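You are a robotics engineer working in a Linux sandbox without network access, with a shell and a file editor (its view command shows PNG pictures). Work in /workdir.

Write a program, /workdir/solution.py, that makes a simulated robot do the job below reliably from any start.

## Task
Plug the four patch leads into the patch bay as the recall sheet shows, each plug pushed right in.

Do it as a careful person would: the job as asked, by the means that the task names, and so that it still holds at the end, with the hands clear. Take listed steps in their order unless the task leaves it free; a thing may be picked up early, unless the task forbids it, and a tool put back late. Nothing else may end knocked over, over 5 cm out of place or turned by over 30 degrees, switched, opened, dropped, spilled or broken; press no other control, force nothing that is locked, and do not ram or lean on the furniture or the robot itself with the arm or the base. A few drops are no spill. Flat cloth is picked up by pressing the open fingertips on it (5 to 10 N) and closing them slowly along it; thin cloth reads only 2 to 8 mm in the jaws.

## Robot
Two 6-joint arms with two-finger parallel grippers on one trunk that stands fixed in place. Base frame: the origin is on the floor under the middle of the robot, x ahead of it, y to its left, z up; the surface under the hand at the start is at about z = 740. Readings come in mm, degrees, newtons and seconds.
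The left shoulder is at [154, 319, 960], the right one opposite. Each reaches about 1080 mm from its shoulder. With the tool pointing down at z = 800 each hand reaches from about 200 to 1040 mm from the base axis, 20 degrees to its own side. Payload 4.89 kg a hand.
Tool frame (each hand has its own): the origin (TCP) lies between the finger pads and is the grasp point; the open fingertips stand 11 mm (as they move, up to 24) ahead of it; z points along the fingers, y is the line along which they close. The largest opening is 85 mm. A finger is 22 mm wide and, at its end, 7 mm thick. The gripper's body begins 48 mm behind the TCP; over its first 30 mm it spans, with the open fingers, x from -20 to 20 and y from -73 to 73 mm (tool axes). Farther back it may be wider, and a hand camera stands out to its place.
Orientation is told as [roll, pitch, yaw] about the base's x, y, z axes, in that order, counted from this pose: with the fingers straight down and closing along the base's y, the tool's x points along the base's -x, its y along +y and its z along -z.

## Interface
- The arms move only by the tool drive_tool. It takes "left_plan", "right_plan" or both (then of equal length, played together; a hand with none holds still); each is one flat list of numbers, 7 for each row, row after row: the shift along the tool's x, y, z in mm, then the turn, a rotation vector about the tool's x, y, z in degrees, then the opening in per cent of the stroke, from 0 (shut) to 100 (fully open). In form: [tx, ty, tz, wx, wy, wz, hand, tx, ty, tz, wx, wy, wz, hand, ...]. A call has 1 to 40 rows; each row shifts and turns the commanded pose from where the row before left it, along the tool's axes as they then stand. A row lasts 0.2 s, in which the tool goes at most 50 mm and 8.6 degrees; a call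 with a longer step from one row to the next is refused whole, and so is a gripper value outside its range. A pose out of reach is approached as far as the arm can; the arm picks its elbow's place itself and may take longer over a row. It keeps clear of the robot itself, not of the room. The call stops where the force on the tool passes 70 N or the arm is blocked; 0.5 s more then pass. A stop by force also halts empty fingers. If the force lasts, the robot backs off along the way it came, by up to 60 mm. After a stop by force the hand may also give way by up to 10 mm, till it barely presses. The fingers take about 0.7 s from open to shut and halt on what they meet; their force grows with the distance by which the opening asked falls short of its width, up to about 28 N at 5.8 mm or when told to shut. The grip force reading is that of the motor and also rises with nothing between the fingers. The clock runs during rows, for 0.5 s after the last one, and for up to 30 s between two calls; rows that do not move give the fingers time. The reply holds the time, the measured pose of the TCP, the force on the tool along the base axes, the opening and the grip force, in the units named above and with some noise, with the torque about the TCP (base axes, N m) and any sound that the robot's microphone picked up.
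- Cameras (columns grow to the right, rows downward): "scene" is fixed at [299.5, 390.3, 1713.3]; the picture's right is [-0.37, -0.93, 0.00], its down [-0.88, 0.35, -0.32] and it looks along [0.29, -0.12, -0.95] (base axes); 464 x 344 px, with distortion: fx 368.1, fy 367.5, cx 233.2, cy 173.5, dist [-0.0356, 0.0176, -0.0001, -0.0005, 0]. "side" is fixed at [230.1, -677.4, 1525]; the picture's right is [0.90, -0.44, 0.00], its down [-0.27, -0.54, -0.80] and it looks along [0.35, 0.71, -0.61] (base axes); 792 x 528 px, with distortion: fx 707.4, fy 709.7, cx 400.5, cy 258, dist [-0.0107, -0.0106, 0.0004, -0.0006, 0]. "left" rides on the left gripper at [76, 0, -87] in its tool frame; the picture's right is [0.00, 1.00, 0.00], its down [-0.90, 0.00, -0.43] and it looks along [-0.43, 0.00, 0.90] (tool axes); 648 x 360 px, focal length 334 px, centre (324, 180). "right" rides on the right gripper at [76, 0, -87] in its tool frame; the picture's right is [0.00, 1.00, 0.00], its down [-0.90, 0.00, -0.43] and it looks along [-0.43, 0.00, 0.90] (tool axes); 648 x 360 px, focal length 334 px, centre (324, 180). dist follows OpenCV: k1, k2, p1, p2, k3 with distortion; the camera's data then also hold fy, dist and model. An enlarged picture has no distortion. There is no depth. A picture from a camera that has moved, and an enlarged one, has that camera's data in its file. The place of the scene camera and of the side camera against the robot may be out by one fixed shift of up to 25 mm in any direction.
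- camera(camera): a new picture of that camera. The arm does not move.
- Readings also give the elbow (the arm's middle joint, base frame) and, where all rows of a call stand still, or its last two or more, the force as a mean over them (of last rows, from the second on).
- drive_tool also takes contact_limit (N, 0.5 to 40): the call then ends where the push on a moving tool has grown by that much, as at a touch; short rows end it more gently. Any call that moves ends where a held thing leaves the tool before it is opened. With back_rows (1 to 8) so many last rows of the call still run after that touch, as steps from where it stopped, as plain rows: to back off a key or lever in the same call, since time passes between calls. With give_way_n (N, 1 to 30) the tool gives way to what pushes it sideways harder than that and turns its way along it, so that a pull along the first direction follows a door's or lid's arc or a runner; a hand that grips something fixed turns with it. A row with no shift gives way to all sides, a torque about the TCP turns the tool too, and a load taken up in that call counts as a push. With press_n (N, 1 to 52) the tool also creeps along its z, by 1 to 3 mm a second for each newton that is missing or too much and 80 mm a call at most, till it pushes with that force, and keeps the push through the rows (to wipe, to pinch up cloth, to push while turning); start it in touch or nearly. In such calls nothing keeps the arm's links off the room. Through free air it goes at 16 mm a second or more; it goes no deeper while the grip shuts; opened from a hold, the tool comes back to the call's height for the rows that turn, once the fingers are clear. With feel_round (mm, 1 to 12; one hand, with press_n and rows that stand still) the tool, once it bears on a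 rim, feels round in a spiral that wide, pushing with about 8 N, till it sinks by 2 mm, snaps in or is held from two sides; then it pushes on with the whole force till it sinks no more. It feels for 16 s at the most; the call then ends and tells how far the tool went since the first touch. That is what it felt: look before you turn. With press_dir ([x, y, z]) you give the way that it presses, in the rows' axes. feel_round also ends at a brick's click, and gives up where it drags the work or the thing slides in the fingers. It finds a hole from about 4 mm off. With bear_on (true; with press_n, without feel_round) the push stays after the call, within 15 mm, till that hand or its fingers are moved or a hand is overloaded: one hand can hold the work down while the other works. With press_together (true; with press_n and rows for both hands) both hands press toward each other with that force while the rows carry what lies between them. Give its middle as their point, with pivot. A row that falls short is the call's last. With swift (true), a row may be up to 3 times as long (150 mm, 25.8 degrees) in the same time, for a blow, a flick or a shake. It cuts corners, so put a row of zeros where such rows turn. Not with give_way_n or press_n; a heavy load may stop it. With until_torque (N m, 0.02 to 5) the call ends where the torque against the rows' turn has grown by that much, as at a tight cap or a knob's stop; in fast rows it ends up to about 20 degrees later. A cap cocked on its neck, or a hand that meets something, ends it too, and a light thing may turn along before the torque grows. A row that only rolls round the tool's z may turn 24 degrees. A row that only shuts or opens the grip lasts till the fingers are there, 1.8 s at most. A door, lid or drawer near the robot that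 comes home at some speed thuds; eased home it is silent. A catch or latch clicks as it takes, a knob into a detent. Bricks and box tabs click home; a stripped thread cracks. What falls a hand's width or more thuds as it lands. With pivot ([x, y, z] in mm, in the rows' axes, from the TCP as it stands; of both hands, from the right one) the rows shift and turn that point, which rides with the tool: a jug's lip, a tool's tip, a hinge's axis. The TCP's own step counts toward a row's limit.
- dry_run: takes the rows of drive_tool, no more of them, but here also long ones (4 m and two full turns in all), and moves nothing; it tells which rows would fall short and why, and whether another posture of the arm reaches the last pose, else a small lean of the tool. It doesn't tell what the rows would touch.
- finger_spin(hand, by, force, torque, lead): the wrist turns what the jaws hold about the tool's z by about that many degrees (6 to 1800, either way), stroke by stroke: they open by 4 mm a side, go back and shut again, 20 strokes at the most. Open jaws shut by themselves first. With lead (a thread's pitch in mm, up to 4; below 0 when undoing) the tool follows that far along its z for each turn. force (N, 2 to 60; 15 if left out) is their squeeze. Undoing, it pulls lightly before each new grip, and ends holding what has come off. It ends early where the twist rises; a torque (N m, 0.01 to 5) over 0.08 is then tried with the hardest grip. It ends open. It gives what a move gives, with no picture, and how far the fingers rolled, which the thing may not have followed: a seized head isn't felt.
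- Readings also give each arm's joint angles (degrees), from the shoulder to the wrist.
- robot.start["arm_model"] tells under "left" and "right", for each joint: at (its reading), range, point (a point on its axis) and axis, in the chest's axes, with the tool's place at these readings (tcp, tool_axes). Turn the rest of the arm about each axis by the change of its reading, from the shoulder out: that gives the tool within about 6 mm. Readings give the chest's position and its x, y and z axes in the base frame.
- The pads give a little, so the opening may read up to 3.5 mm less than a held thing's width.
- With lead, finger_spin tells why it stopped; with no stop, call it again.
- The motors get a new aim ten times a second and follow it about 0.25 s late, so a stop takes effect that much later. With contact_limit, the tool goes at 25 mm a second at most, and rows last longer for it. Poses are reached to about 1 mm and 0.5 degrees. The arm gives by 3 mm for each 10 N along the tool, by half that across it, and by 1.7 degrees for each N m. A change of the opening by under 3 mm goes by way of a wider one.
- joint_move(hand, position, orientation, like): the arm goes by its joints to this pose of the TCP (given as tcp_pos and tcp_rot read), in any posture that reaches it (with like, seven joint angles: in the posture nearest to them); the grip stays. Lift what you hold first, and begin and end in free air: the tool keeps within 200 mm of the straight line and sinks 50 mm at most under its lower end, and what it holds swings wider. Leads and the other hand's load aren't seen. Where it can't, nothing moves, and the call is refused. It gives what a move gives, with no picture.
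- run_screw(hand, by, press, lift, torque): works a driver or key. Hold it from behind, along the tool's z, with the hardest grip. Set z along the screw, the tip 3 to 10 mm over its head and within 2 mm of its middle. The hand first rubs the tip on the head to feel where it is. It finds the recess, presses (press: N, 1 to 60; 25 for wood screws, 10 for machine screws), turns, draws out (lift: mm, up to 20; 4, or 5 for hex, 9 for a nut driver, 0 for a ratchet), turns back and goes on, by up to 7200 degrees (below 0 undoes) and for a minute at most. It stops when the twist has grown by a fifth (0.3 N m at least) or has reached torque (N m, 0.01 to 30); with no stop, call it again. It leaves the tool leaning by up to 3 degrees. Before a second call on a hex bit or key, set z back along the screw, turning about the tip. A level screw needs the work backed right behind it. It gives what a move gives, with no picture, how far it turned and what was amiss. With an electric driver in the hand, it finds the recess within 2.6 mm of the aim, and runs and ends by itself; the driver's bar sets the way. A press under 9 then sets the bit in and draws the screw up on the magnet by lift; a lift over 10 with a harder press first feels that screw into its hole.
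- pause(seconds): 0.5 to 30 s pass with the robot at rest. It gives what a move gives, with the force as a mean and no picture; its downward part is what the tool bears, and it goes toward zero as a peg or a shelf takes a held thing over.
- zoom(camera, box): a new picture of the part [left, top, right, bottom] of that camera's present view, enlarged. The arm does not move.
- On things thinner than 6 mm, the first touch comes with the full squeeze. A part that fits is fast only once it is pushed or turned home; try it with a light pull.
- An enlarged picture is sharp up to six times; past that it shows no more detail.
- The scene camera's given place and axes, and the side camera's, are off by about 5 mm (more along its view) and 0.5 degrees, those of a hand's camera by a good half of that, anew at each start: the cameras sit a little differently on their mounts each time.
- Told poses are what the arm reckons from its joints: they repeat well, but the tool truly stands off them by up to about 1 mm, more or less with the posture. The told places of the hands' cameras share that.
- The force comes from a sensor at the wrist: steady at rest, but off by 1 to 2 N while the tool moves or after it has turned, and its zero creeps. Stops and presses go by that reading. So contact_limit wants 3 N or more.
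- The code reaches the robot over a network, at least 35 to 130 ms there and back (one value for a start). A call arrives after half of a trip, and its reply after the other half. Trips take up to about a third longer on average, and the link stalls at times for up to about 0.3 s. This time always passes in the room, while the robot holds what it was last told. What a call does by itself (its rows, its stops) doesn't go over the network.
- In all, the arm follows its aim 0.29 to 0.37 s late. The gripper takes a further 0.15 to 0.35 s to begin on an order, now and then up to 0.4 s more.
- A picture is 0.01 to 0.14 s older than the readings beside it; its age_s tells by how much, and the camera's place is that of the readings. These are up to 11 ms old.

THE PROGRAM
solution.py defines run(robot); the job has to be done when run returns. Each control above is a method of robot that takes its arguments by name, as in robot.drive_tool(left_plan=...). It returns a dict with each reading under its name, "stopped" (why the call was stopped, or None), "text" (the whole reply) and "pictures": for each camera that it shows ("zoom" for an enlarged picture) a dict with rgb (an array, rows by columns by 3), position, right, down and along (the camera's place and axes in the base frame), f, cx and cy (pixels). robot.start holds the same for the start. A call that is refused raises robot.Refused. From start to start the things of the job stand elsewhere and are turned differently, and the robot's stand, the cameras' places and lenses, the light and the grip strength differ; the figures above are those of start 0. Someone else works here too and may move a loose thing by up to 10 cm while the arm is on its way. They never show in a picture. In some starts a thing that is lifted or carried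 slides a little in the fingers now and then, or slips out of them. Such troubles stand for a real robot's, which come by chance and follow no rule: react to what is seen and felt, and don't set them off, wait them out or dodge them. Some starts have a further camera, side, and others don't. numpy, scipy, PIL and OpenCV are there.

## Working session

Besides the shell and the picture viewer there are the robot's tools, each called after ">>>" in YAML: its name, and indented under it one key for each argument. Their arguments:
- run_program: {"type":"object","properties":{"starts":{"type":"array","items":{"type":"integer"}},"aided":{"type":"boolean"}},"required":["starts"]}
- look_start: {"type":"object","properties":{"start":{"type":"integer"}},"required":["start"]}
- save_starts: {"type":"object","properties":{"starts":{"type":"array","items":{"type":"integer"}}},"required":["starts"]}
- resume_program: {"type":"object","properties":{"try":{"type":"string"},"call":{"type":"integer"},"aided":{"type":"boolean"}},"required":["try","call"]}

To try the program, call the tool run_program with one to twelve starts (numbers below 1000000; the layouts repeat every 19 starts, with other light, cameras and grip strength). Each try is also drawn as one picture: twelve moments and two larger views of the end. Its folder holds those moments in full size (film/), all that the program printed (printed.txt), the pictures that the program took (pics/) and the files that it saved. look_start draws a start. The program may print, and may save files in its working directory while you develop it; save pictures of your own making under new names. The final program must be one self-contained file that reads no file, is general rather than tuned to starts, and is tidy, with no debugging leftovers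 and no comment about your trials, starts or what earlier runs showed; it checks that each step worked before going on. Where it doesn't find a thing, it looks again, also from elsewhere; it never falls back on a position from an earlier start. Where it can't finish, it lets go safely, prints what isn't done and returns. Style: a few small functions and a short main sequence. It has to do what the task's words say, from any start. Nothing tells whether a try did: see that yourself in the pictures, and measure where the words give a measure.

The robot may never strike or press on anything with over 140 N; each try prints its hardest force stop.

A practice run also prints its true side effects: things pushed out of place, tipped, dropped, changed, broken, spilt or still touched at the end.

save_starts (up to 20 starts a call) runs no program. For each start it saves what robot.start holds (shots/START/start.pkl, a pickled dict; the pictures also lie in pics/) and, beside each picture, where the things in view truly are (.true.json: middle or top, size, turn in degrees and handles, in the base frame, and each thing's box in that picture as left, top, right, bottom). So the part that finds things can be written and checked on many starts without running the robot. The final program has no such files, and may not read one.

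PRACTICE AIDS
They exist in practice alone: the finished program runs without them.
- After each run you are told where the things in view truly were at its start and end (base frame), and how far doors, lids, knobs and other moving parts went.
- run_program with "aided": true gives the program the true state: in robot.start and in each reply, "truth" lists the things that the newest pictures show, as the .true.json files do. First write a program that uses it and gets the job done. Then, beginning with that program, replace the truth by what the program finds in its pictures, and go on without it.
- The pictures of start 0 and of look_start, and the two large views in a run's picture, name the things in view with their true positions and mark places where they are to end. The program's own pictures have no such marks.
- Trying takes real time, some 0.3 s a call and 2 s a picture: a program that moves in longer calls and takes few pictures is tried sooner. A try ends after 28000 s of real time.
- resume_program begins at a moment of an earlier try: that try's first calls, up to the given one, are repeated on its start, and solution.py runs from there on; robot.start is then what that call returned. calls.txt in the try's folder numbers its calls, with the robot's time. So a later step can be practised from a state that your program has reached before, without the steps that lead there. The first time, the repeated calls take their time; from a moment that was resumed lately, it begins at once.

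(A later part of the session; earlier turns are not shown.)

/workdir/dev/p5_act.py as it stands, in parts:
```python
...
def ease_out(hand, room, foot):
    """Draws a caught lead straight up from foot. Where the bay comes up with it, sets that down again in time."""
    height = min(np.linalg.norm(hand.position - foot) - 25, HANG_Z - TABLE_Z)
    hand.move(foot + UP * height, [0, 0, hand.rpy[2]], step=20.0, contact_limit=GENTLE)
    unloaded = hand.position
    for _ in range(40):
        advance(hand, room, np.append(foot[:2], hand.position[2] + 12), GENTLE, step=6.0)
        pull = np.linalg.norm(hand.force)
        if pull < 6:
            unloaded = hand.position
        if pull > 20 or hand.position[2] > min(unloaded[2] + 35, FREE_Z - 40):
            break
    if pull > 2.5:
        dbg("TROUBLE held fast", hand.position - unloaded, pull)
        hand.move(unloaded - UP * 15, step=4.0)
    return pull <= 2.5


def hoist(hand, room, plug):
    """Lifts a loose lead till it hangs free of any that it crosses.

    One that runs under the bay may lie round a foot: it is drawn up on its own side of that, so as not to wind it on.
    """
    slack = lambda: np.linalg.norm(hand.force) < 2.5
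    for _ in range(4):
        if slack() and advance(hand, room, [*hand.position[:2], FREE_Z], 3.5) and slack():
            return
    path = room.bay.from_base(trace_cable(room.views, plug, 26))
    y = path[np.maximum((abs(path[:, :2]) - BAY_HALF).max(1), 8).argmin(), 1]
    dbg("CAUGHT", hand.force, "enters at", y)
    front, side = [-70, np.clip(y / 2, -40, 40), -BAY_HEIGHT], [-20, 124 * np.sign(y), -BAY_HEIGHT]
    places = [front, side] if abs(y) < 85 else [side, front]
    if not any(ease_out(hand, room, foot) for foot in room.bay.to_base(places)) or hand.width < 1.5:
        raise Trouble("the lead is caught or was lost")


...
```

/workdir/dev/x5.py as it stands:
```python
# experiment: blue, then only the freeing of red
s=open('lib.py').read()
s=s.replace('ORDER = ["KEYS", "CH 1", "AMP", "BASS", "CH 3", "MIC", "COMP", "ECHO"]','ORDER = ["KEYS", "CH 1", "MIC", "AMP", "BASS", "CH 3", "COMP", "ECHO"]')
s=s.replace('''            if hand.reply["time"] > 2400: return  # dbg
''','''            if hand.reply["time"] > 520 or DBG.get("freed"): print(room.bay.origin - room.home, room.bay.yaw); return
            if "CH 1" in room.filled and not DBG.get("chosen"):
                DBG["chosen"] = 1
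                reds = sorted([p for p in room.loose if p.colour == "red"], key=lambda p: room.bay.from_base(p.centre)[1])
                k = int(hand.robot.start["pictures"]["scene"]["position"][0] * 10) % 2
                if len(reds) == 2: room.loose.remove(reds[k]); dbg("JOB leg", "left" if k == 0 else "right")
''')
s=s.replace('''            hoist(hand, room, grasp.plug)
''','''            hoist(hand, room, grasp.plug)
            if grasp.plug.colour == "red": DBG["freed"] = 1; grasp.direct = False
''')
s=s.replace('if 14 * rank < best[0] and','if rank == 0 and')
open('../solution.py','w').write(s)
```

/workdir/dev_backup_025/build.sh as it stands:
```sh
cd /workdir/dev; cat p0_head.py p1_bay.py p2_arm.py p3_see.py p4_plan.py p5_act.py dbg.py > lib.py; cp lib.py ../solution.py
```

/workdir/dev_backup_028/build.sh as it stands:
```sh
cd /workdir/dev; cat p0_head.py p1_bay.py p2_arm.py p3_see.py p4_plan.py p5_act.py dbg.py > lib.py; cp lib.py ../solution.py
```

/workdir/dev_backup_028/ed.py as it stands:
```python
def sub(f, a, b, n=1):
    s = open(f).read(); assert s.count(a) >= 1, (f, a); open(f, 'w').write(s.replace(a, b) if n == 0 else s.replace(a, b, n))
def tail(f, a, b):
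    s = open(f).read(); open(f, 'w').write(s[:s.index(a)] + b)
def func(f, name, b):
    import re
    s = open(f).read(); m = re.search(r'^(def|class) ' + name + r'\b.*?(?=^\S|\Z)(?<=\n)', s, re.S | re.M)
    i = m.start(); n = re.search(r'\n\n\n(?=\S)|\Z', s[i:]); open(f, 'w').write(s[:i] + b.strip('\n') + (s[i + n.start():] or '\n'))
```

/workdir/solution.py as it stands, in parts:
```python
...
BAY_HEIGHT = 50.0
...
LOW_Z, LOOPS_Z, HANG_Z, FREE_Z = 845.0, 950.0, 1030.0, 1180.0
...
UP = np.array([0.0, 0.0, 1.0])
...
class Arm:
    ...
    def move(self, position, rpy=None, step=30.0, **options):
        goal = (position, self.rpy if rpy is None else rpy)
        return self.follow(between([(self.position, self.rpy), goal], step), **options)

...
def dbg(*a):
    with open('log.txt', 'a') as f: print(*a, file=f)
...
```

```bash
cd /workdir; cat > dev/pull.py <<'EOF'
import sys,re
for d in sys.argv[1:]:
    L=open(d+'/log.txt').read().split('\n'); print('==',d); on=False; row=[]; red=False
    for l in L:
        if l.startswith('JOB'): red='red' in l or 'leg' in l
        if not red: continue
        m=re.match(r'   \. (\S+) l \[(.*?)\] \[.*?\] F \[(.*?)\] w (\S+)',l)
        if m and on:
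            p=[float(x) for x in m[2].split()]; f=[float(x) for x in m[3].split()]
            row.append(f"{p[2]-740:.0f}:{sum(x*x for x in f)**.5:.0f}"+('!' if 'thud' in l else ''))
        elif l.startswith(('JOB','CAUGHT','TROUBLE','lay down','BAY')):
            if row: print('     ',' '.join(row)); row=[]
            print('  ',re.sub(' +',' ',l)[:100]); on=l.startswith(('CAUGHT','TROUBLE held'))
EOF
python dev/pull.py runs/030_*
```

```text
== runs/030_start9505
   JOB leg right
   JOB MIC <red [580. 314.6 747. ] [-75. 67. -0.] q1.00> (35, 0, 0, 6.3) True False 5.0
   CAUGHT [ 5.8 -3.2 -5.7] enters at 58.730088139625074
      132:8 143:10 156:9 161:11 175:3 187:5 197:11 209:12 222:11
   TROUBLE held fast [-0.9 0.2 35.7] 11.28583182578936
      171:1 176:5 186:8 197:9 211:9
   TROUBLE held fast [ 1.1 0.7 35.3] 9.20326029187483
      163:1
   TROUBLE the lead is caught or was lost
   BAY MOVED [742.6 169. 791.1] -2.9345451398169673 -> [756.4 174.5 790. ] -11.223565323129531
   JOB MIC <red [673.5 396.9 747. ] [-71. 71. -0.] q0.95> (35, 0, 0, 6.3) True False 4.3
   CAUGHT [ 1.4 -3.7 -2. ] enters at 116.62968862083525
      107:4 112:5 122:8 136:6 150:3 160:4 171:8 182:12 196:12
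   TROUBLE held fast [ 0.6 -0.4 36.2] 12.25316285699329
      150:1 148:8 158:9 169:11 184:11
   TROUBLE held fast [ 0.3 -1. 36.4] 11.271645842555557
      134:1
   TROUBLE the lead is caught or was lost
   BAY MOVED [756.4 174.5 790. ] -11.223565323129531 -> [735.6 163.7 790. ] 2.8669598414951034
   JOB COMP <red [711.8 199.5 809.5] [ -0. -0. -100.] q1.00> (45, 0, 45, 8.5) False False 1.3
   CAUGHT [-2.6 4. -5.2] enters at 36.999999999999986
      111:9 120:10 132:11 144:11 156:11
   TROUBLE held fast [-13.4 -12. 45.1] 10.572133181151287
      102:1 117:8 128:9 140:11 150:13 162:14
   TROUBLE held fast [ 0.3 0.3 45. ] 13.632314550361578
      108:1
   TROUBLE the lead is caught or was lost
   BAY MOVED [735.6 163.7 790. ] 2.8669598414951034 -> [732.6 160.9 790. ] 4.23887127639095
== runs/030_start9524
   JOB leg left
   JOB MIC <red [591.9 347.4 747. ] [-84. 55. 0.] q0.99> (45, 15, 0, 6.3) True False 2.7
   CAUGHT [ 1.9 -2.5 -2. ] enters at 113.57644996838258
      114:3 129:6 143:1 154:2 166:2 178:5 188:7 200:8 211:9 223:11
   TROUBLE held fast [ 0.9 -0.9 45.3] 10.627323275406653
      166:1 166:3 178:5 192:1 203:1 215:0 227:1 239:1 251:2 264:1 276:0 287:1 300:0 312:1 323:1 336:1 347:0 359:1 371:1 383:1 395:1 407:1
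   TROUBLE the lead is caught or was lost
   JOB MIC <red [554.4 281.3 747. ] [-91. 42. -0.] q0.98> (45, -15, 0, 6.3) True False 1.2
   CAUGHT [ 6.2 -0.1 -3.2] enters at 110.02203744311903
      128:2 154:1! 166:1 178:0 190:0 202:1 214:0 226:0 238:0 250:1 262:1 274:1 286:1 298:1 310:1 322:1 334:1 346:1 358:1 370:2 382:1 394:1 406:1
   TROUBLE the lead is caught or was lost
   BAY MOVED [742.4 168.2 789.8] -3.1171235143770586 -> [740.4 166.5 789.8] -1.0243118520502463
   JOB MIC <red [619.5 351.3 751.3] [-87. 46. -19.] q1.00> (45, -15, 0, 11.0) True False 1.4
   CAUGHT [ 1.5 -3.3 -2.1] enters at 81.76276704562
      120:6 137:2 149:1 159:5 170:11 181:13 194:12
   TROUBLE held fast [ 1.3 -1. 35.1] 12.0124934963562
      146:2 147:6 158:6 170:11 181:12 198:13
   TROUBLE held fast [ 1.9 0.1 50.4] 12.966109670984586
      134:0
   TROUBLE the lead is caught or was lost
   BAY MOVED [740.4 166.5 789.8] -1.0243118520502463 -> [756. 175. 790.] -11.909348989205792
   JOB MIC <red [684. 246.1 747. ] [-56. -83. 0.] q0.95> (35, 0, -8, 14.0) False True 7.7
   lay down at <red [557.4 318.2 747. ] [ 0. 100. 0.] q1.00>
== runs/030_start9543
   JOB leg right
   JOB MIC <red [570. 300.2 747. ] [-84. 54. -0.] q0.97> (45, -15, 0, 6.3) True False 2.4
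   CAUGHT [ 6.3 -3.4 -4.9] enters at 58.79553924575446
      122:1 133:7 144:9 156:10 168:10 184:2 195:3 206:5 217:10 229:10 241:9 253:10
   TROUBLE held fast [-1. -0.9 46.3] 9.824459272652108
      194:1 196:0 209:1 221:1 232:2 243:7 253:10 266:10 281:10
   TROUBLE held fast [-0.2 0.2 49.2] 9.589056262218927
      216:0
   TROUBLE the lead is caught or was lost
   BAY MOVED [743.5 168. 790.7] -2.880939539722211 -> [755.6 172.1 790. ] -9.64534671307778
   JOB MIC <red [824.3 311.7 747. ] [79. 61. -0.] q0.96> (45, 0, 0, 14.0) False True 7.9
   TROUBLE the plug didn't come up with the fingers
   JOB MIC <red [824.6 311.9 747. ] [79. 61. -0.] q0.96> (45, 0, 25, 14.0) False True 16.1
   TROUBLE the plug didn't come up with the fingers
== runs/030_start9562
   JOB leg left
   JOB MIC <red [593.8 349.2 747. ] [-82. 57. 0.] q0.98> (45, 30, 0, 6.3) True False 3.2
   CAUGHT [ 4.1 -3.7 -5. ] enters at 117.00000728318422
      123:2 137:7 148:9 164:2 175:3 186:3 197:9 209:10 221:10 232:10
   TROUBLE held fast [-0.3 0.5 46.1] 9.538343671728336
      173:1 174:1 186:1 197:4 209:4 219:9 230:11 247:10
   TROUBLE held fast [ 0.9 0.8 37.7] 10.1202766760598
      193:1
   TROUBLE the lead is caught or was lost
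   BAY MOVED [743.2 169.6 791.3] -3.058180117474442 -> [728.9 158.3 790. ] 7.297277855359555
   JOB MIC <red [639.7 115.1 747. ] [-47. -88. 0.] q0.97> (-30, 0, 8, 4.0) False False 7.6
   CAUGHT [ 0.7 6.2 -6.9] enters at 23.12727184431849
      86:5 97:1 108:2 118:8 130:10 142:7 155:8
   TROUBLE held fast [ 0. -0.6 46.3] 8.052949770115296
      96:2 132:3 142:4 155:3 166:5 179:4 193:0 204:0 216:1 228:1 240:0 252:1 264:0 276:1 288:1 300:1 312:1 324:1 336:1 348:1 360:1 373:1 384:1 396:1 408:1
   lay down at <red [558.2 119.6 747. ] [ 0. -100. 0.] q1.00>
== runs/030_start9581
   JOB leg left
   JOB MIC <red [593.7 348.8 747. ] [-82. 57. 0.] q0.98> (45, 30, 0, 6.3) True False 5.0
   CAUGHT [ 4.4 -3.7 -4.3] enters at 115.9797023326736
      123:3 136:6 147:8 159:9 172:11
   TROUBLE held fast [ 2.6 -1.2 36.2] 10.780538019969132
      124:1 130:8 140:10 152:10 163:12 180:2 191:3 198:0 211:0 222:1 234:0 246:0 258:0 270:0 282:0 294:0 306:0 318:0 330:0 342:0 354:0 366:1 378:0 390:0 402:0
   TROUBLE the lead is caught or was lost
   BAY MOVED [742.9 168.7 790.3] -3.239700437239754 -> [727.6 159.1 790. ] 6.451213418858307
   JOB MIC <red [538.5 237.1 747. ] [-95. 32. -0.] q0.97> (45, -15, 0, 6.3) True False 1.3
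   CAUGHT [ 7.2 -0.9 -6. ] enters at 63.254104448605624
      111:3 117:7 125:9 131:11 144:10 156:10
   TROUBLE held fast [10.7 -4.9 38.6] 9.734474818910366
      106:2 124:4 135:4 146:4 158:4 172:0 184:1 196:0 208:1 220:1 231:0 244:1 256:0 268:1 280:1 292:1 304:0 316:1 328:0 340:1 352:0 364:1 376:1 388:0 400:1
   lay down at <red [557.9 118.7 747. ] [ 0. -100. 0.] q1.00>
   BAY MOVED [727.6 159.1 790. ] 6.451213418858307 -> [722.9 155.2 790. ] 10.29730647798183
== runs/030_start9600
   JOB leg right
   JOB MIC <red [566.9 298.2 747. ] [-85. 52. -0.] q0.98> (45, -15, 0, 6.3) True False 2.9
   CAUGHT [ 6.7 -3.5 -4.3] enters at 58.67425432184953
      119:1 134:5 147:2 159:2 171:3 181:6 192:9 204:9 216:11
   TROUBLE held fast [ 0.6 0.7 45.8] 10.517128885774863
      158:1 166:2 178:1 190:4 200:6 211:9 223:10 236:9
   TROUBLE held fast [ 0.5 0.4 35.1] 8.86904729945669
      188:1
   TROUBLE the lead is caught or was lost
   BAY MOVED [742.8 168.5 790.1] -2.9545981025147308 -> [752.4 172.1 790. ] -9.633100362897528
   JOB MIC <red [691.1 378.4 747. ] [-74. 67. 0.] q0.95> (35, 0, 0, 6.3) True False 3.2
   CAUGHT [ 0.4 -2.8 -2.8] enters at 78.2032763614406
      116:1! 128:1 140:1 152:1 164:1 176:1 188:1 200:0 212:0 224:0 235:1 248:1 260:0 272:1 284:1 296:1 308:0 320:0 332:1 344:1 357:1 368:1 380:1 393:1 405:0
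   TROUBLE the lead is caught or was lost
   JOB MIC <red [675. 373.5 754.6] [-60. 75. -27.] q0.99> (45, 30, -25, 11.0) True False 1.5
   CAUGHT [ 3.4 -6.1 -3.2] enters at 117.82675317946105
      98:4 108:7 122:1 134:2 145:3 155:10 168:9 179:9 192:8
   TROUBLE held fast [ 0.7 0.6 47.2] 7.92464510246358
      132:1 138:2 150:2 161:6 172:7 188:1 200:1 211:0 224:1 236:1 247:0 260:1 271:1 284:1 296:1 308:0 319:1 332:0 343:1 356:1 368:1 380:0 392:1 404:0
   TROUBLE the lead is caught or was lost
   BAY MOVED [752.4 172.1 790. ] -9.633100362897528 -> [747.4 170.6 790. ] -5.716838197449711
   JOB MIC <red [674.3 161.5 752.4] [-54. -82. -21.] q0.98> (35, 0, 45, 2.5) False True 13.5
   CAUGHT [-1.1 1.5 -3.2] enters at 2.7356250956766734
      86:11 100:11 110:12 122:11
   TROUBLE held fast [ 15.7 -35.6 35.8] 11.47736903649961
      77:10 107:8 118:6 129:6 143:8
   TROUBLE held fast [ 2.4 -1.4 35.9] 8.472307831990053
      94:2
   TROUBLE the lead is caught or was lost
   BAY MOVED [747.4 170.6 790. ] -5.716838197449711 -> [757.9 155.5 790. ] -4.621142359217962
== runs/030_start9619
   JOB leg right
   JOB MIC <red [568.4 298.6 747. ] [-85. 53. -0.] q0.98> (45, -15, 0, 6.3) True False 2.9
   CAUGHT [ 6.1 -2.8 -4.8] enters at 58.82033484079054
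      119:2 135:6 145:8 160:2 171:3 184:3 194:8 206:9 220:4 231:10 246:1 258:4 271:1 279:0 292:1 304:1 315:0 328:1 340:0 352:1 364:0 376:0 388:1 399:1 412:1
   lay down at <red [558.2 117.9 747. ] [ 0. -100. 0.] q1.00>
== runs/030_start9638
   JOB leg left
   JOB MIC <red [594.3 348.3 747. ] [-81. 58. 0.] q0.98> (45, 30, 0, 6.3) True False 3.6
   CAUGHT [ 3.4 -3.4 -4.4] enters at 116.22480206717671
      121:2 135:6 146:9 159:9 174:2 184:3 195:6 205:12 218:10 230:9
   TROUBLE held fast [ 0.4 -0.4 45.8] 8.841945487278238
      171:1 172:0 184:1 195:4 206:9 216:10 230:10
   TROUBLE held fast [ 0.4 -1.3 35.6] 9.761147473529943
      181:1
   TROUBLE the lead is caught or was lost
   BAY MOVED [743.1 168.1 790.5] -2.8536483824185237 -> [730.2 158.7 790. ] 6.612995358406554
   JOB MIC <red [627.7 112.7 747. ] [-54. -84. -0.] q0.98> (210, 0, 0, 6.3) False False 7.1
   CAUGHT [ 0.8 2.8 -1.2] enters at 20.482636964968066
      69:4 75:3 86:3 98:3 109:5 120:8 132:10 143:10 156:8
   TROUBLE held fast [ 0.9 -1.2 46.8] 8.394045508573324
      96:2 132:3 144:4 155:5 167:4 180:4 194:1 205:0 216:1 228:1 240:0 253:1 264:1 277:1 289:1 301:1 312:1 325:1 337:0 348:1 361:0 373:1 384:1 396:1 408:1
   lay down at <red [558.1 118.1 747. ] [ 0. -100. 0.] q1.00>
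   BAY MOVED [730.2 158.7 790. ] 6.612995358406554 -> [733.9 162.4 790. ] 3.8644259206286904
== runs/030_start9657
   JOB leg left
   JOB MIC <red [597.2 351.6 747. ] [-79. 62. -0.] q0.95> (55, 30, 0, 6.3) True False 2.7
   CAUGHT [ 3.7 -3.9 -5. ] enters at 116.8799649158822
      113:1 133:7 145:7 157:9 169:11
   TROUBLE held fast [ 1.5 -0.7 35.3] 11.03902169578446
      119:2 127:8 138:9 149:10 160:11 172:11
   TROUBLE held fast [ 0.5 -3.4 44.9] 10.988175462741756
      117:1
   TROUBLE the lead is caught or was lost
   BAY MOVED [743.5 168.2 790.9] -2.8948090868694396 -> [728. 158.4 790. ] 7.741812322391792
   JOB MIC <red [675.2 208.3 806.9] [-68. 17. -72.] q0.88> (45, 0, 8, 11.0) True False -0.6
   CAUGHT [-0.5 1.9 -2.2] enters at 50.855942197361394
      115:8 126:8 136:9 148:9 160:10
   TROUBLE held fast [-2.1 -0.2 45.9] 9.853425800197614
      103:1 126:1 138:1 150:0 162:1 173:2 184:7 195:10 210:9
   TROUBLE held fast [ 0.3 0.1 36.8] 9.197282207261013
      158:1
   TROUBLE the lead is caught or was lost
   BAY MOVED [728. 158.4 790. ] 7.741812322391792 -> [719.9 150.5 790. ] 14.76918331898485
   JOB MIC <red [602.9 146.2 747. ] [-79. -61. 0.] q0.95> (-30, 0, 0, 6.3) False False 6.2
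   CAUGHT [ 0.1 0.8 -4.7] enters at 50.45378801018302
      75:1 79:5 83:6 89:7 98:11 111:10 124:9
   TROUBLE held fast [11.5 1.7 40.8] 8.832893070789435
      73:8 81:1 86:2 89:2 95:3 107:5 118:2 129:6 141:9 153:7 165:8
   TROUBLE held fast [-0.1 0.4 35.6] 7.705841939723395
      114:1
   TROUBLE the lead is caught or was lost
   BAY MOVED [719.9 150.5 790. ] 14.76918331898485 -> [739.5 164.9 790. ] 0.39002607636854375
   JOB MIC <red [725. 304.6 750. ] [ 80. 59. -14.] q0.75> (55, 0, -25, 14.0) False True 7.9
   TROUBLE the plug didn't come up with the fingers
   JOB MIC <red [723.8 304.3 747. ] [78. 63. 0.] q0.79> (45, 0, 0, 14.0) False True 15.9
   TROUBLE the plug didn't come up with the fingers
== runs/030_start9676
   JOB leg right
   JOB MIC <red [563.3 288.4 747. ] [-90. 43. -0.] q0.98> (45, -15, 0, 6.3) True False 2.3
   CAUGHT [ 6. -2.1 -5.1] enters at 57.84854345052921
      120:2 130:6 144:1 156:1 168:2 179:3 193:1 205:0 216:1 228:1 240:1 252:1 264:0 276:1 288:1 300:0 312:1 324:1 336:1 348:1 360:1 372:0 385:1 396:0 408:0
   TROUBLE the lead is caught or was lost
   JOB MIC <red [603.2 356.4 747. ] [-82. 57. -0.] q0.96> (35, 0, 0, 6.3) True False 4.0
   CAUGHT [ 3.3 -3.6 -4. ] enters at 65.47590281417388
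      152:4 159:7 169:8 180:11 194:12
   TROUBLE held fast [-1.2 -1.5 35.1] 11.624543001770006
      146:1 153:2 164:1 176:5 186:7 198:9 213:12
   TROUBLE held fast [ 0.2 -0.6 37.1] 11.655899793666725
      161:1
   TROUBLE the lead is caught or was lost
   JOB MIC <red [568.7 238.1 749.8] [-69. -70. -15.] q0.99> (45, 0, 0, 8.5) True False 0.1
   CAUGHT [ 6. -1.1 -5.8] enters at 63.91312586876331
      108:3 116:6 128:5 142:2 153:2 164:4 174:11 186:11 202:8
   TROUBLE held fast [ 0.5 0.4 37.8] 7.696752561957543
      148:1 157:1 169:2 181:2 191:6 202:8 217:9
   TROUBLE held fast [ 1.1 -0.5 35.9] 9.216289925995166
      167:0
   TROUBLE the lead is caught or was lost
   JOB MIC <red [768.8 317.4 750.1] [ 62. 77. -16.] q0.84> (155, 30, -8, 11.0) False False 7.7
   CAUGHT [-2.6 -1.1 -2.1] enters at 116.90042502547746
      116:1 127:1 139:2 150:3 163:5 176:4 187:2 198:6 211:6 224:5 235:6 248:4 262:1 271:1 283:1 295:1 308:1 319:0 331:1 344:1 356:1 367:1 379:1 392:1 403:1
   lay down at <red [558.3 118.4 747. ] [ 0. -100. 0.] q1.00>
   BAY MOVED [743.3 168.4 791.2] -2.898406776789959 -> [759.1 171.9 790. ] -11.297521963055777
```

```bash
cd /workdir/dev; cat > e44.py <<'EOF'
from ed import *
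sub('p5_act.py','unloaded[2] + 35, FREE_Z','unloaded[2] + 66, FREE_Z')
sub('p5_act.py','''    front, side = [-70, np.clip(y / 2, -40, 40), -BAY_HEIGHT], [-20, 124 * np.sign(y), -BAY_HEIGHT]
    places = [front, side] if abs(y) < 85 else [side, front]
''','''    places = [[-70, np.clip(y, -85, 85), -BAY_HEIGHT], [-70, 0, -BAY_HEIGHT]]
''')
sub('p5_act.py','''        if pull > 20 or hand.position[2]''','''        if pull > 20 or hand.width < 1.5 or hand.position[2]''')
sub('x5.py',"open('../solution.py'","""s=s.replace('hand.move(foot + UP * height, [0, 0, hand.rpy[2]], step','''upright = int(hand.robot.start["pictures"]["scene"]["position"][1] * 10) % 3 == 0; dbg("JOB leg upright", upright)
    hand.move(foot + UP * height, [0, 0, hand.rpy[2]] if upright else hand.rpy, step''')
s=s.replace('> 520 or','> 420 or')
open('../solution.py'""")
EOF
python e44.py; sh build.sh; python x5.py; grep -c upright ../solution.py; python -c "print([9695+19*k for k in range(12)])"
```

```text
2
[9695, 9714, 9733, 9752, 9771, 9790, 9809, 9828, 9847, 9866, 9885, 9904]
```

>>> run_program:
  starts: [9695,9714,9733,9752,9771,9790,9809,9828,9847,9866]
  aided: true

```text
start 9695: the program ran to its end; ended at 435 s after 175 calls; force stops 0; side effects: none; picture: runs/031_start9695/film.png
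truly, at the start (base frame, mm): red patch lead middle [664.0, 267.0, 745.0]; red plug middle [551.0, 294.0, 747.0], turned -29.0 degrees; red plug middle [571.0, 332.0, 747.0], turned -1.0 degrees; yellow patch lead middle [813.0, 480.0, 744.0]; yellow plug middle [722.0, 408.0, 747.0], turned -91.0 degrees; yellow plug middle [701.0, 451.0, 747.0], turned 131.0 degrees; blue patch lead middle [625.0, 310.0, 744.0]; blue plug middle [637.0, 196.0, 747.0], turned 136.0 degrees; blue plug middle [588.0, 200.0, 748.0], turned -135.0 degrees; green patch lead middle [506.0, 124.0, 744.0]; green plug middle [570.0, 29.0, 747.0], turned -25.0 degrees; green plug middle [526.0, 11.0, 747.0], turned -26.0 degrees; thumb nut middle [525.0, -100.0, 747.0], turned 90.0 degrees; slider cap middle [590.0, -100.0, 747.0], turned -90.0 degrees; thumb nut middle [590.0, -155.0, 747.0], turned 90.0 degrees; knob middle [525.0, -155.0, 748.0], turned -90.0 degrees
truly, at the end (base frame, mm): red patch lead middle [550.0, 235.0, 749.0]; red plug middle [559.0, 103.0, 747.0], turned 3.0 degrees; red plug middle [635.0, 295.0, 747.0], turned -110.0 degrees; yellow patch lead middle [813.0, 480.0, 744.0]; yellow plug middle [722.0, 408.0, 747.0], turned -91.0 degrees; yellow plug middle [701.0, 451.0, 747.0], turned 131.0 degrees; blue patch lead middle [788.0, 105.0, 907.0]; blue plug middle [746.0, 114.0, 797.0], turned 35.0 degrees; blue plug middle [788.0, 125.0, 806.0], turned 5.0 degrees; green patch lead middle [506.0, 124.0, 744.0]; green plug middle [571.0, 29.0, 747.0], turned -143.0 degrees; green plug middle [526.0, 11.0, 747.0], turned -46.0 degrees; knob middle [590.0, -210.0, 748.0], turned -90.0 degrees; envelope module middle [720.0, -185.0, 763.0], turned -90.0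 degrees; thumb nut middle [590.0, -155.0, 747.0], turned 90.0 degrees; thumb nut middle [525.0, -210.0, 747.0], turned 90.0 degrees
[ 24.9 -49.1  -1.5] 13.79002898335963
Not done: no plug is home in MIC, AMP, BASS, CH 3, COMP, ECHO

start 9714: the program ran to its end; ended at 525 s after 253 calls; force stops 0; side effects: none; picture: runs/031_start9714/film.png
truly, at the start (base frame, mm): red patch lead middle [664.0, 267.0, 745.0]; red plug middle [551.0, 294.0, 747.0], turned -29.0 degrees; red plug middle [571.0, 332.0, 747.0], turned -1.0 degrees; yellow patch lead middle [813.0, 480.0, 744.0]; yellow plug middle [722.0, 408.0, 747.0], turned -91.0 degrees; yellow plug middle [701.0, 451.0, 747.0], turned 131.0 degrees; blue patch lead middle [625.0, 310.0, 744.0]; blue plug middle [637.0, 196.0, 747.0], turned 136.0 degrees; blue plug middle [588.0, 200.0, 748.0], turned -135.0 degrees; green patch lead middle [506.0, 124.0, 744.0]; green plug middle [570.0, 29.0, 747.0], turned -25.0 degrees; green plug middle [526.0, 11.0, 747.0], turned -26.0 degrees; thumb nut middle [525.0, -100.0, 747.0], turned 90.0 degrees; slider cap middle [590.0, -100.0, 747.0], turned -90.0 degrees; knob middle [525.0, -155.0, 748.0], turned -90.0 degrees; thumb nut middle [590.0, -155.0, 747.0], turned 90.0 degrees
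truly, at the end (base frame, mm): red patch lead middle [541.0, 249.0, 753.0]; red plug middle [560.0, 115.0, 748.0], turned 130.0 degrees; red plug middle [580.0, 386.0, 748.0], turned -60.0 degrees; yellow patch lead middle [813.0, 480.0, 744.0]; yellow plug middle [722.0, 408.0, 747.0], turned -91.0 degrees; yellow plug middle [701.0, 451.0, 747.0], turned 131.0 degrees; blue patch lead middle [774.0, 139.0, 877.0]; blue plug middle [705.0, 150.0, 796.0], turned 21.0 degrees; blue plug middle [748.0, 159.0, 796.0], turned 7.0 degrees; green patch lead middle [504.0, 124.0, 744.0]; green plug middle [570.0, 29.0, 747.0], turned -116.0 degrees; green plug middle [526.0, 11.0, 747.0], turned 5.0 degrees; knob middle [590.0, -210.0, 748.0], turned -90.0 degrees; envelope module middle [720.0, -185.0, 763.0], turned -90.0 degrees; thumb nut middle [590.0, -155.0, 747.0], turned 90.0 degrees; thumb nut middle [525.0, -210.0, 747.0], turned 90.0 degrees
[-13.2 -13.6  -0.9] 12.76325947148527
Not done: no plug is home in MIC, AMP, BASS, CH 3, COMP, ECHO

start 9733: the program ran to its end; ended at 456 s after 204 calls; force stops 0; side effects: none; picture: runs/031_start9733/film.png
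truly, at the start (base frame, mm): red patch lead middle [664.0, 267.0, 745.0]; red plug middle [551.0, 294.0, 747.0], turned -29.0 degrees; red plug middle [571.0, 332.0, 747.0], turned -1.0 degrees; yellow patch lead middle [813.0, 480.0, 744.0]; yellow plug middle [722.0, 408.0, 747.0], turned -91.0 degrees; yellow plug middle [701.0, 451.0, 747.0], turned 131.0 degrees; blue patch lead middle [625.0, 310.0, 744.0]; blue plug middle [637.0, 196.0, 747.0], turned 136.0 degrees; blue plug middle [588.0, 200.0, 748.0], turned -135.0 degrees; green patch lead middle [506.0, 124.0, 744.0]; green plug middle [570.0, 29.0, 747.0], turned -25.0 degrees; green plug middle [526.0, 11.0, 747.0], turned -26.0 degrees; thumb nut middle [525.0, -100.0, 747.0], turned 90.0 degrees; slider cap middle [590.0, -100.0, 747.0], turned -90.0 degrees; knob middle [525.0, -155.0, 748.0], turned -90.0 degrees; thumb nut middle [590.0, -155.0, 747.0], turned 90.0 degrees
truly, at the end (base frame, mm): red patch lead middle [626.0, 194.0, 753.0]; red plug middle [545.0, 194.0, 753.0], turned -74.0 degrees; red plug middle [623.0, 81.0, 748.0], turned 149.0 degrees; yellow patch lead middle [813.0, 480.0, 744.0]; yellow plug middle [722.0, 408.0, 747.0], turned -91.0 degrees; yellow plug middle [701.0, 451.0, 747.0], turned 131.0 degrees; blue patch lead middle [764.0, 126.0, 857.0]; blue plug middle [690.0, 138.0, 797.0], turned 29.0 degrees; blue plug middle [732.0, 153.0, 797.0], turned 14.0 degrees; green patch lead middle [505.0, 124.0, 744.0]; green plug middle [570.0, 29.0, 747.0], turned -141.0 degrees; green plug middle [526.0, 11.0, 747.0], turned -54.0 degrees; knob middle [590.0, -210.0, 748.0], turned -90.0 degrees; envelope module middle [720.0, -185.0, 763.0], turned -90.0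 degrees; thumb nut middle [590.0, -155.0, 747.0], turned 90.0 degrees; thumb nut middle [525.0, -210.0, 747.0], turned 90.0 degrees
[-30.3 -22.9  -0.4] 18.864436775200296
Not done: no plug is home in MIC, AMP, BASS, CH 3, COMP, ECHO

start 9752: the program ran to its end; ended at 435 s after 174 calls; force stops 0; side effects: none; picture: runs/031_start9752/film.png
truly, at the start (base frame, mm): red patch lead middle [664.0, 267.0, 745.0]; red plug middle [551.0, 294.0, 747.0], turned -29.0 degrees; red plug middle [571.0, 332.0, 747.0], turned -1.0 degrees; yellow patch lead middle [813.0, 480.0, 744.0]; yellow plug middle [722.0, 408.0, 747.0], turned -91.0 degrees; yellow plug middle [701.0, 451.0, 747.0], turned 131.0 degrees; blue patch lead middle [625.0, 310.0, 744.0]; blue plug middle [637.0, 196.0, 747.0], turned 136.0 degrees; blue plug middle [588.0, 200.0, 748.0], turned -135.0 degrees; green patch lead middle [506.0, 124.0, 744.0]; green plug middle [570.0, 29.0, 747.0], turned -25.0 degrees; green plug middle [526.0, 11.0, 747.0], turned -26.0 degrees; thumb nut middle [525.0, -100.0, 747.0], turned 90.0 degrees; slider cap middle [590.0, -100.0, 747.0], turned -90.0 degrees; thumb nut middle [590.0, -155.0, 747.0], turned 90.0 degrees; knob middle [525.0, -155.0, 748.0], turned -90.0 degrees
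truly, at the end (base frame, mm): red patch lead middle [592.0, 235.0, 764.0]; red plug middle [579.0, 112.0, 747.0], turned 39.0 degrees; red plug middle [653.0, 366.0, 748.0], turned -175.0 degrees; yellow patch lead middle [813.0, 480.0, 744.0]; yellow plug middle [722.0, 408.0, 747.0], turned -69.0 degrees; yellow plug middle [701.0, 451.0, 747.0], turned 128.0 degrees; blue patch lead middle [782.0, 133.0, 865.0]; blue plug middle [719.0, 168.0, 796.0], turned 44.0 degrees; blue plug middle [762.0, 167.0, 796.0], turned -6.0 degrees; green patch lead middle [506.0, 124.0, 744.0]; green plug middle [570.0, 29.0, 747.0], turned -140.0 degrees; green plug middle [526.0, 11.0, 747.0], turned -33.0 degrees; knob middle [590.0, -210.0, 748.0], turned -90.0 degrees; envelope module middle [720.0, -185.0, 763.0], turned -90.0 degrees; thumb nut middle [590.0, -155.0, 747.0], turned 90.0 degrees; thumb nut middle [525.0, -210.0, 747.0], turned 90.0 degrees
[-0.8 -1.4 -0.5] -1.4157075092136908
Not done: no plug is home in MIC, AMP, BASS, CH 3, COMP, ECHO

start 9771: the program ran to its end; ended at 515 s after 237 calls; force stops 0; side effects: none; picture: runs/031_start9771/film.png
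truly, at the start (base frame, mm): red patch lead middle [664.0, 267.0, 745.0]; red plug middle [551.0, 294.0, 747.0], turned -29.0 degrees; red plug middle [571.0, 332.0, 747.0], turned -1.0 degrees; yellow patch lead middle [813.0, 480.0, 744.0]; yellow plug middle [722.0, 408.0, 747.0], turned -91.0 degrees; yellow plug middle [701.0, 451.0, 747.0], turned 131.0 degrees; blue patch lead middle [625.0, 310.0, 744.0]; blue plug middle [637.0, 196.0, 747.0], turned 136.0 degrees; blue plug middle [588.0, 200.0, 748.0], turned -135.0 degrees; green patch lead middle [506.0, 124.0, 744.0]; green plug middle [570.0, 29.0, 747.0], turned -25.0 degrees; green plug middle [526.0, 11.0, 747.0], turned -26.0 degrees; thumb nut middle [525.0, -100.0, 747.0], turned 90.0 degrees; slider cap middle [590.0, -100.0, 747.0], turned -90.0 degrees; knob middle [525.0, -155.0, 748.0], turned -90.0 degrees; thumb nut middle [590.0, -155.0, 747.0], turned 90.0 degrees
truly, at the end (base frame, mm): red patch lead middle [640.0, 129.0, 775.0]; red plug middle [714.0, 38.0, 747.0], turned -157.0 degrees; red plug middle [695.0, 102.0, 805.0], turned 174.0 degrees; yellow patch lead middle [813.0, 480.0, 744.0]; yellow plug middle [722.0, 408.0, 747.0], turned -91.0 degrees; yellow plug middle [701.0, 451.0, 747.0], turned 131.0 degrees; blue patch lead middle [777.0, 122.0, 873.0]; blue plug middle [704.0, 87.0, 805.0], turned 53.0 degrees; blue plug middle [735.0, 117.0, 799.0], turned 45.0 degrees; green patch lead middle [504.0, 124.0, 744.0]; green plug middle [570.0, 29.0, 747.0], turned -136.0 degrees; green plug middle [526.0, 11.0, 747.0], turned -8.0 degrees; knob middle [590.0, -210.0, 748.0], turned -90.0 degrees; envelope module middle [720.0, -185.0, 763.0], turned -90.0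 degrees; thumb nut middle [590.0, -155.0, 747.0], turned 90.0 degrees; thumb nut middle [525.0, -210.0, 747.0], turned 90.0 degrees
[-21.3 -68.1   0.3] 45.71462780300791
Not done: no plug is home in MIC, AMP, BASS, CH 3, COMP, ECHO

start 9790: the program ran to its end; ended at 406 s after 172 calls; force stops 0; side effects: none; picture: runs/031_start9790/film.png
truly, at the start (base frame, mm): red patch lead middle [664.0, 267.0, 745.0]; red plug middle [551.0, 294.0, 747.0], turned -29.0 degrees; red plug middle [571.0, 332.0, 747.0], turned -1.0 degrees; yellow patch lead middle [813.0, 480.0, 744.0]; yellow plug middle [722.0, 408.0, 747.0], turned -91.0 degrees; yellow plug middle [701.0, 451.0, 747.0], turned 131.0 degrees; blue patch lead middle [625.0, 310.0, 744.0]; blue plug middle [637.0, 196.0, 747.0], turned 136.0 degrees; blue plug middle [588.0, 200.0, 748.0], turned -135.0 degrees; green patch lead middle [506.0, 124.0, 744.0]; green plug middle [570.0, 29.0, 747.0], turned -25.0 degrees; green plug middle [526.0, 11.0, 747.0], turned -26.0 degrees; thumb nut middle [525.0, -100.0, 747.0], turned 90.0 degrees; slider cap middle [590.0, -100.0, 747.0], turned -90.0 degrees; knob middle [525.0, -155.0, 748.0], turned -90.0 degrees; thumb nut middle [590.0, -155.0, 747.0], turned 90.0 degrees
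truly, at the end (base frame, mm): red patch lead middle [540.0, 286.0, 752.0]; red plug middle [552.0, 402.0, 748.0], turned -157.0 degrees; red plug middle [669.0, 284.0, 747.0], turned -77.0 degrees; yellow patch lead middle [813.0, 480.0, 744.0]; yellow plug middle [722.0, 408.0, 747.0], turned -91.0 degrees; yellow plug middle [701.0, 451.0, 747.0], turned 131.0 degrees; blue patch lead middle [784.0, 132.0, 864.0]; blue plug middle [723.0, 167.0, 796.0], turned 41.0 degrees; blue plug middle [767.0, 166.0, 796.0], turned -5.0 degrees; green patch lead middle [505.0, 124.0, 744.0]; green plug middle [570.0, 28.0, 747.0], turned -129.0 degrees; green plug middle [526.0, 11.0, 747.0], turned -90.0 degrees; knob middle [590.0, -210.0, 748.0], turned -90.0 degrees; envelope module middle [720.0, -185.0, 763.0], turned -90.0 degrees; thumb nut middle [590.0, -155.0, 747.0], turned 90.0 degrees; thumb nut middle [525.0, -210.0, 747.0], turned 90.0 degrees
[ 2.9 -1.4 -0. ] -1.277536931433623
Not done: no plug is home in MIC, AMP, BASS, CH 3, COMP, ECHO

start 9809: the program ran to its end; ended at 393 s after 162 calls; force stops 0; side effects: none; picture: runs/031_start9809/film.png
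truly, at the start (base frame, mm): red patch lead middle [664.0, 267.0, 745.0]; red plug middle [551.0, 294.0, 747.0], turned -29.0 degrees; red plug middle [571.0, 332.0, 747.0], turned -1.0 degrees; yellow patch lead middle [813.0, 480.0, 744.0]; yellow plug middle [722.0, 408.0, 747.0], turned -91.0 degrees; yellow plug middle [701.0, 451.0, 747.0], turned 131.0 degrees; blue patch lead middle [625.0, 310.0, 744.0]; blue plug middle [637.0, 196.0, 747.0], turned 136.0 degrees; blue plug middle [588.0, 200.0, 748.0], turned -135.0 degrees; green patch lead middle [506.0, 124.0, 744.0]; green plug middle [570.0, 29.0, 747.0], turned -25.0 degrees; green plug middle [526.0, 11.0, 747.0], turned -26.0 degrees; thumb nut middle [525.0, -100.0, 747.0], turned 90.0 degrees; slider cap middle [590.0, -100.0, 747.0], turned -90.0 degrees; knob middle [525.0, -155.0, 748.0], turned -90.0 degrees; thumb nut middle [590.0, -155.0, 747.0], turned 90.0 degrees
truly, at the end (base frame, mm): red patch lead middle [629.0, 194.0, 745.0]; red plug middle [566.0, 93.0, 747.0], turned 18.0 degrees; red plug middle [533.0, 237.0, 747.0], turned 93.0 degrees; yellow patch lead middle [813.0, 481.0, 744.0]; yellow plug middle [719.0, 417.0, 747.0], turned 134.0 degrees; yellow plug middle [701.0, 451.0, 747.0], turned 144.0 degrees; blue patch lead middle [784.0, 134.0, 875.0]; blue plug middle [730.0, 176.0, 796.0], turned 6.0 degrees; blue plug middle [773.0, 169.0, 796.0], turned -13.0 degrees; green patch lead middle [505.0, 124.0, 744.0]; green plug middle [570.0, 29.0, 747.0], turned -141.0 degrees; green plug middle [526.0, 11.0, 747.0], turned -37.0 degrees; knob middle [590.0, -210.0, 748.0], turned -90.0 degrees; envelope module middle [720.0, -185.0, 763.0], turned -90.0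 degrees; thumb nut middle [590.0, -155.0, 747.0], turned 90.0 degrees; thumb nut middle [525.0, -210.0, 747.0], turned 90.0 degrees
[ 9.4  3.9 -0.7] -8.443832026408998
Not done: no plug is home in MIC, AMP, BASS, CH 3, COMP, ECHO

start 9828: the program ran to its end; ended at 401 s after 171 calls; force stops 0; side effects: none; picture: runs/031_start9828/film.png
truly, at the start (base frame, mm): red patch lead middle [664.0, 267.0, 745.0]; red plug middle [551.0, 294.0, 747.0], turned -29.0 degrees; red plug middle [571.0, 332.0, 747.0], turned -1.0 degrees; yellow patch lead middle [813.0, 480.0, 744.0]; yellow plug middle [722.0, 408.0, 747.0], turned -91.0 degrees; yellow plug middle [701.0, 451.0, 747.0], turned 131.0 degrees; blue patch lead middle [625.0, 310.0, 744.0]; blue plug middle [637.0, 196.0, 747.0], turned 136.0 degrees; blue plug middle [588.0, 200.0, 748.0], turned -135.0 degrees; green patch lead middle [506.0, 124.0, 744.0]; green plug middle [570.0, 29.0, 747.0], turned -25.0 degrees; green plug middle [526.0, 11.0, 747.0], turned -26.0 degrees; thumb nut middle [525.0, -100.0, 747.0], turned 90.0 degrees; slider cap middle [590.0, -100.0, 747.0], turned -90.0 degrees; knob middle [525.0, -155.0, 748.0], turned -90.0 degrees; thumb nut middle [590.0, -155.0, 747.0], turned 90.0 degrees
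truly, at the end (base frame, mm): red patch lead middle [539.0, 208.0, 750.0]; red plug middle [548.0, 108.0, 755.0], turned -25.0 degrees; red plug middle [620.0, 260.0, 748.0], turned -81.0 degrees; yellow patch lead middle [813.0, 480.0, 744.0]; yellow plug middle [722.0, 408.0, 747.0], turned -91.0 degrees; yellow plug middle [701.0, 451.0, 747.0], turned 131.0 degrees; blue patch lead middle [769.0, 135.0, 873.0]; blue plug middle [704.0, 158.0, 796.0], turned 23.0 degrees; blue plug middle [747.0, 164.0, 796.0], turned 3.0 degrees; green patch lead middle [504.0, 124.0, 744.0]; green plug middle [571.0, 29.0, 747.0], turned -120.0 degrees; green plug middle [526.0, 11.0, 747.0], turned -2.0 degrees; knob middle [590.0, -210.0, 748.0], turned -90.0 degrees; envelope module middle [720.0, -185.0, 763.0], turned -90.0 degrees; thumb nut middle [590.0, -155.0, 747.0], turned 90.0 degrees; thumb nut middle [525.0, -210.0, 747.0], turned 90.0 degrees
[-14.9  -7.7  -0.4] 6.417727274433175
Not done: no plug is home in MIC, AMP, BASS, CH 3, COMP, ECHO

start 9847: the program ran to its end; ended at 384 s after 163 calls; force stops 0; side effects: none; picture: runs/031_start9847/film.png
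truly, at the start (base frame, mm): red patch lead middle [664.0, 267.0, 745.0]; red plug middle [551.0, 294.0, 747.0], turned -29.0 degrees; red plug middle [571.0, 332.0, 747.0], turned -1.0 degrees; yellow patch lead middle [813.0, 480.0, 744.0]; yellow plug middle [722.0, 408.0, 747.0], turned -91.0 degrees; yellow plug middle [701.0, 451.0, 747.0], turned 131.0 degrees; blue patch lead middle [625.0, 310.0, 744.0]; blue plug middle [637.0, 196.0, 747.0], turned 136.0 degrees; blue plug middle [588.0, 200.0, 748.0], turned -135.0 degrees; green patch lead middle [506.0, 124.0, 744.0]; green plug middle [570.0, 29.0, 747.0], turned -25.0 degrees; green plug middle [526.0, 11.0, 747.0], turned -26.0 degrees; thumb nut middle [525.0, -100.0, 747.0], turned 90.0 degrees; slider cap middle [590.0, -100.0, 747.0], turned -90.0 degrees; knob middle [525.0, -155.0, 748.0], turned -90.0 degrees; thumb nut middle [590.0, -155.0, 747.0], turned 90.0 degrees
truly, at the end (base frame, mm): red patch lead middle [473.0, 220.0, 709.0]; red plug middle [543.0, 115.0, 749.0], turned -20.0 degrees; red plug middle [449.0, 243.0, 560.0], turned 117.0 degrees; yellow patch lead middle [813.0, 480.0, 744.0]; yellow plug middle [722.0, 408.0, 747.0], turned -73.0 degrees; yellow plug middle [701.0, 451.0, 747.0], turned 131.0 degrees; blue patch lead middle [772.0, 148.0, 893.0]; blue plug middle [720.0, 169.0, 796.0], turned 13.0 degrees; blue plug middle [763.0, 167.0, 796.0], turned -1.0 degrees; green patch lead middle [504.0, 124.0, 744.0]; green plug middle [570.0, 29.0, 747.0], turned 17.0 degrees; green plug middle [526.0, 11.0, 747.0], turned 2.0 degrees; knob middle [590.0, -210.0, 748.0], turned -90.0 degrees; envelope module middle [720.0, -185.0, 763.0], turned -90.0 degrees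; thumb nut middle [590.0, -155.0, 747.0], turned 90.0 degrees; thumb nut middle [525.0, -210.0, 747.0], turned 90.0 degrees
[0. 0. 0.] -2.6623445650828557
Not done: no plug is home in MIC, AMP, BASS, CH 3, COMP, ECHO

start 9866: the program ran to its end; ended at 348 s after 158 calls; force stops 0; side effects: none; picture: runs/031_start9866/film.png
truly, at the start (base frame, mm): red patch lead middle [664.0, 267.0, 745.0]; red plug middle [551.0, 294.0, 747.0], turned -29.0 degrees; red plug middle [571.0, 332.0, 747.0], turned -1.0 degrees; yellow patch lead middle [813.0, 480.0, 744.0]; yellow plug middle [722.0, 408.0, 747.0], turned -91.0 degrees; yellow plug middle [701.0, 451.0, 747.0], turned 131.0 degrees; blue patch lead middle [625.0, 310.0, 744.0]; blue plug middle [637.0, 196.0, 747.0], turned 136.0 degrees; blue plug middle [588.0, 200.0, 748.0], turned -135.0 degrees; green patch lead middle [506.0, 124.0, 744.0]; green plug middle [570.0, 29.0, 747.0], turned -25.0 degrees; green plug middle [526.0, 11.0, 747.0], turned -26.0 degrees; thumb nut middle [525.0, -100.0, 747.0], turned 90.0 degrees; slider cap middle [590.0, -100.0, 747.0], turned -90.0 degrees; thumb nut middle [590.0, -155.0, 747.0], turned 90.0 degrees; knob middle [525.0, -155.0, 748.0], turned -90.0 degrees
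truly, at the end (base frame, mm): red patch lead middle [600.0, 166.0, 764.0]; red plug middle [602.0, 114.0, 752.0], turned 158.0 degrees; red plug middle [703.0, 152.0, 798.0], turned -96.0 degrees; yellow patch lead middle [813.0, 480.0, 744.0]; yellow plug middle [722.0, 408.0, 747.0], turned -91.0 degrees; yellow plug middle [701.0, 451.0, 747.0], turned 131.0 degrees; blue patch lead middle [734.0, 126.0, 893.0]; blue plug middle [677.0, 117.0, 797.0], turned 44.0 degrees; blue plug middle [714.0, 141.0, 797.0], turned 29.0 degrees; green patch lead middle [504.0, 124.0, 744.0]; green plug middle [570.0, 29.0, 747.0], turned -20.0 degrees; green plug middle [526.0, 11.0, 747.0], turned -17.0 degrees; knob middle [590.0, -210.0, 748.0], turned -90.0 degrees; envelope module middle [720.0, -185.0, 763.0], turned -90.0 degrees; thumb nut middle [590.0, -155.0, 747.0], turned 90.0 degrees; thumb nut middle [525.0, -210.0, 747.0], turned 90.0 degrees
[-46.9 -39.6   0.1] 32.29529699966942
Not done: no plug is home in MIC, AMP, BASS, CH 3, COMP, ECHO
```

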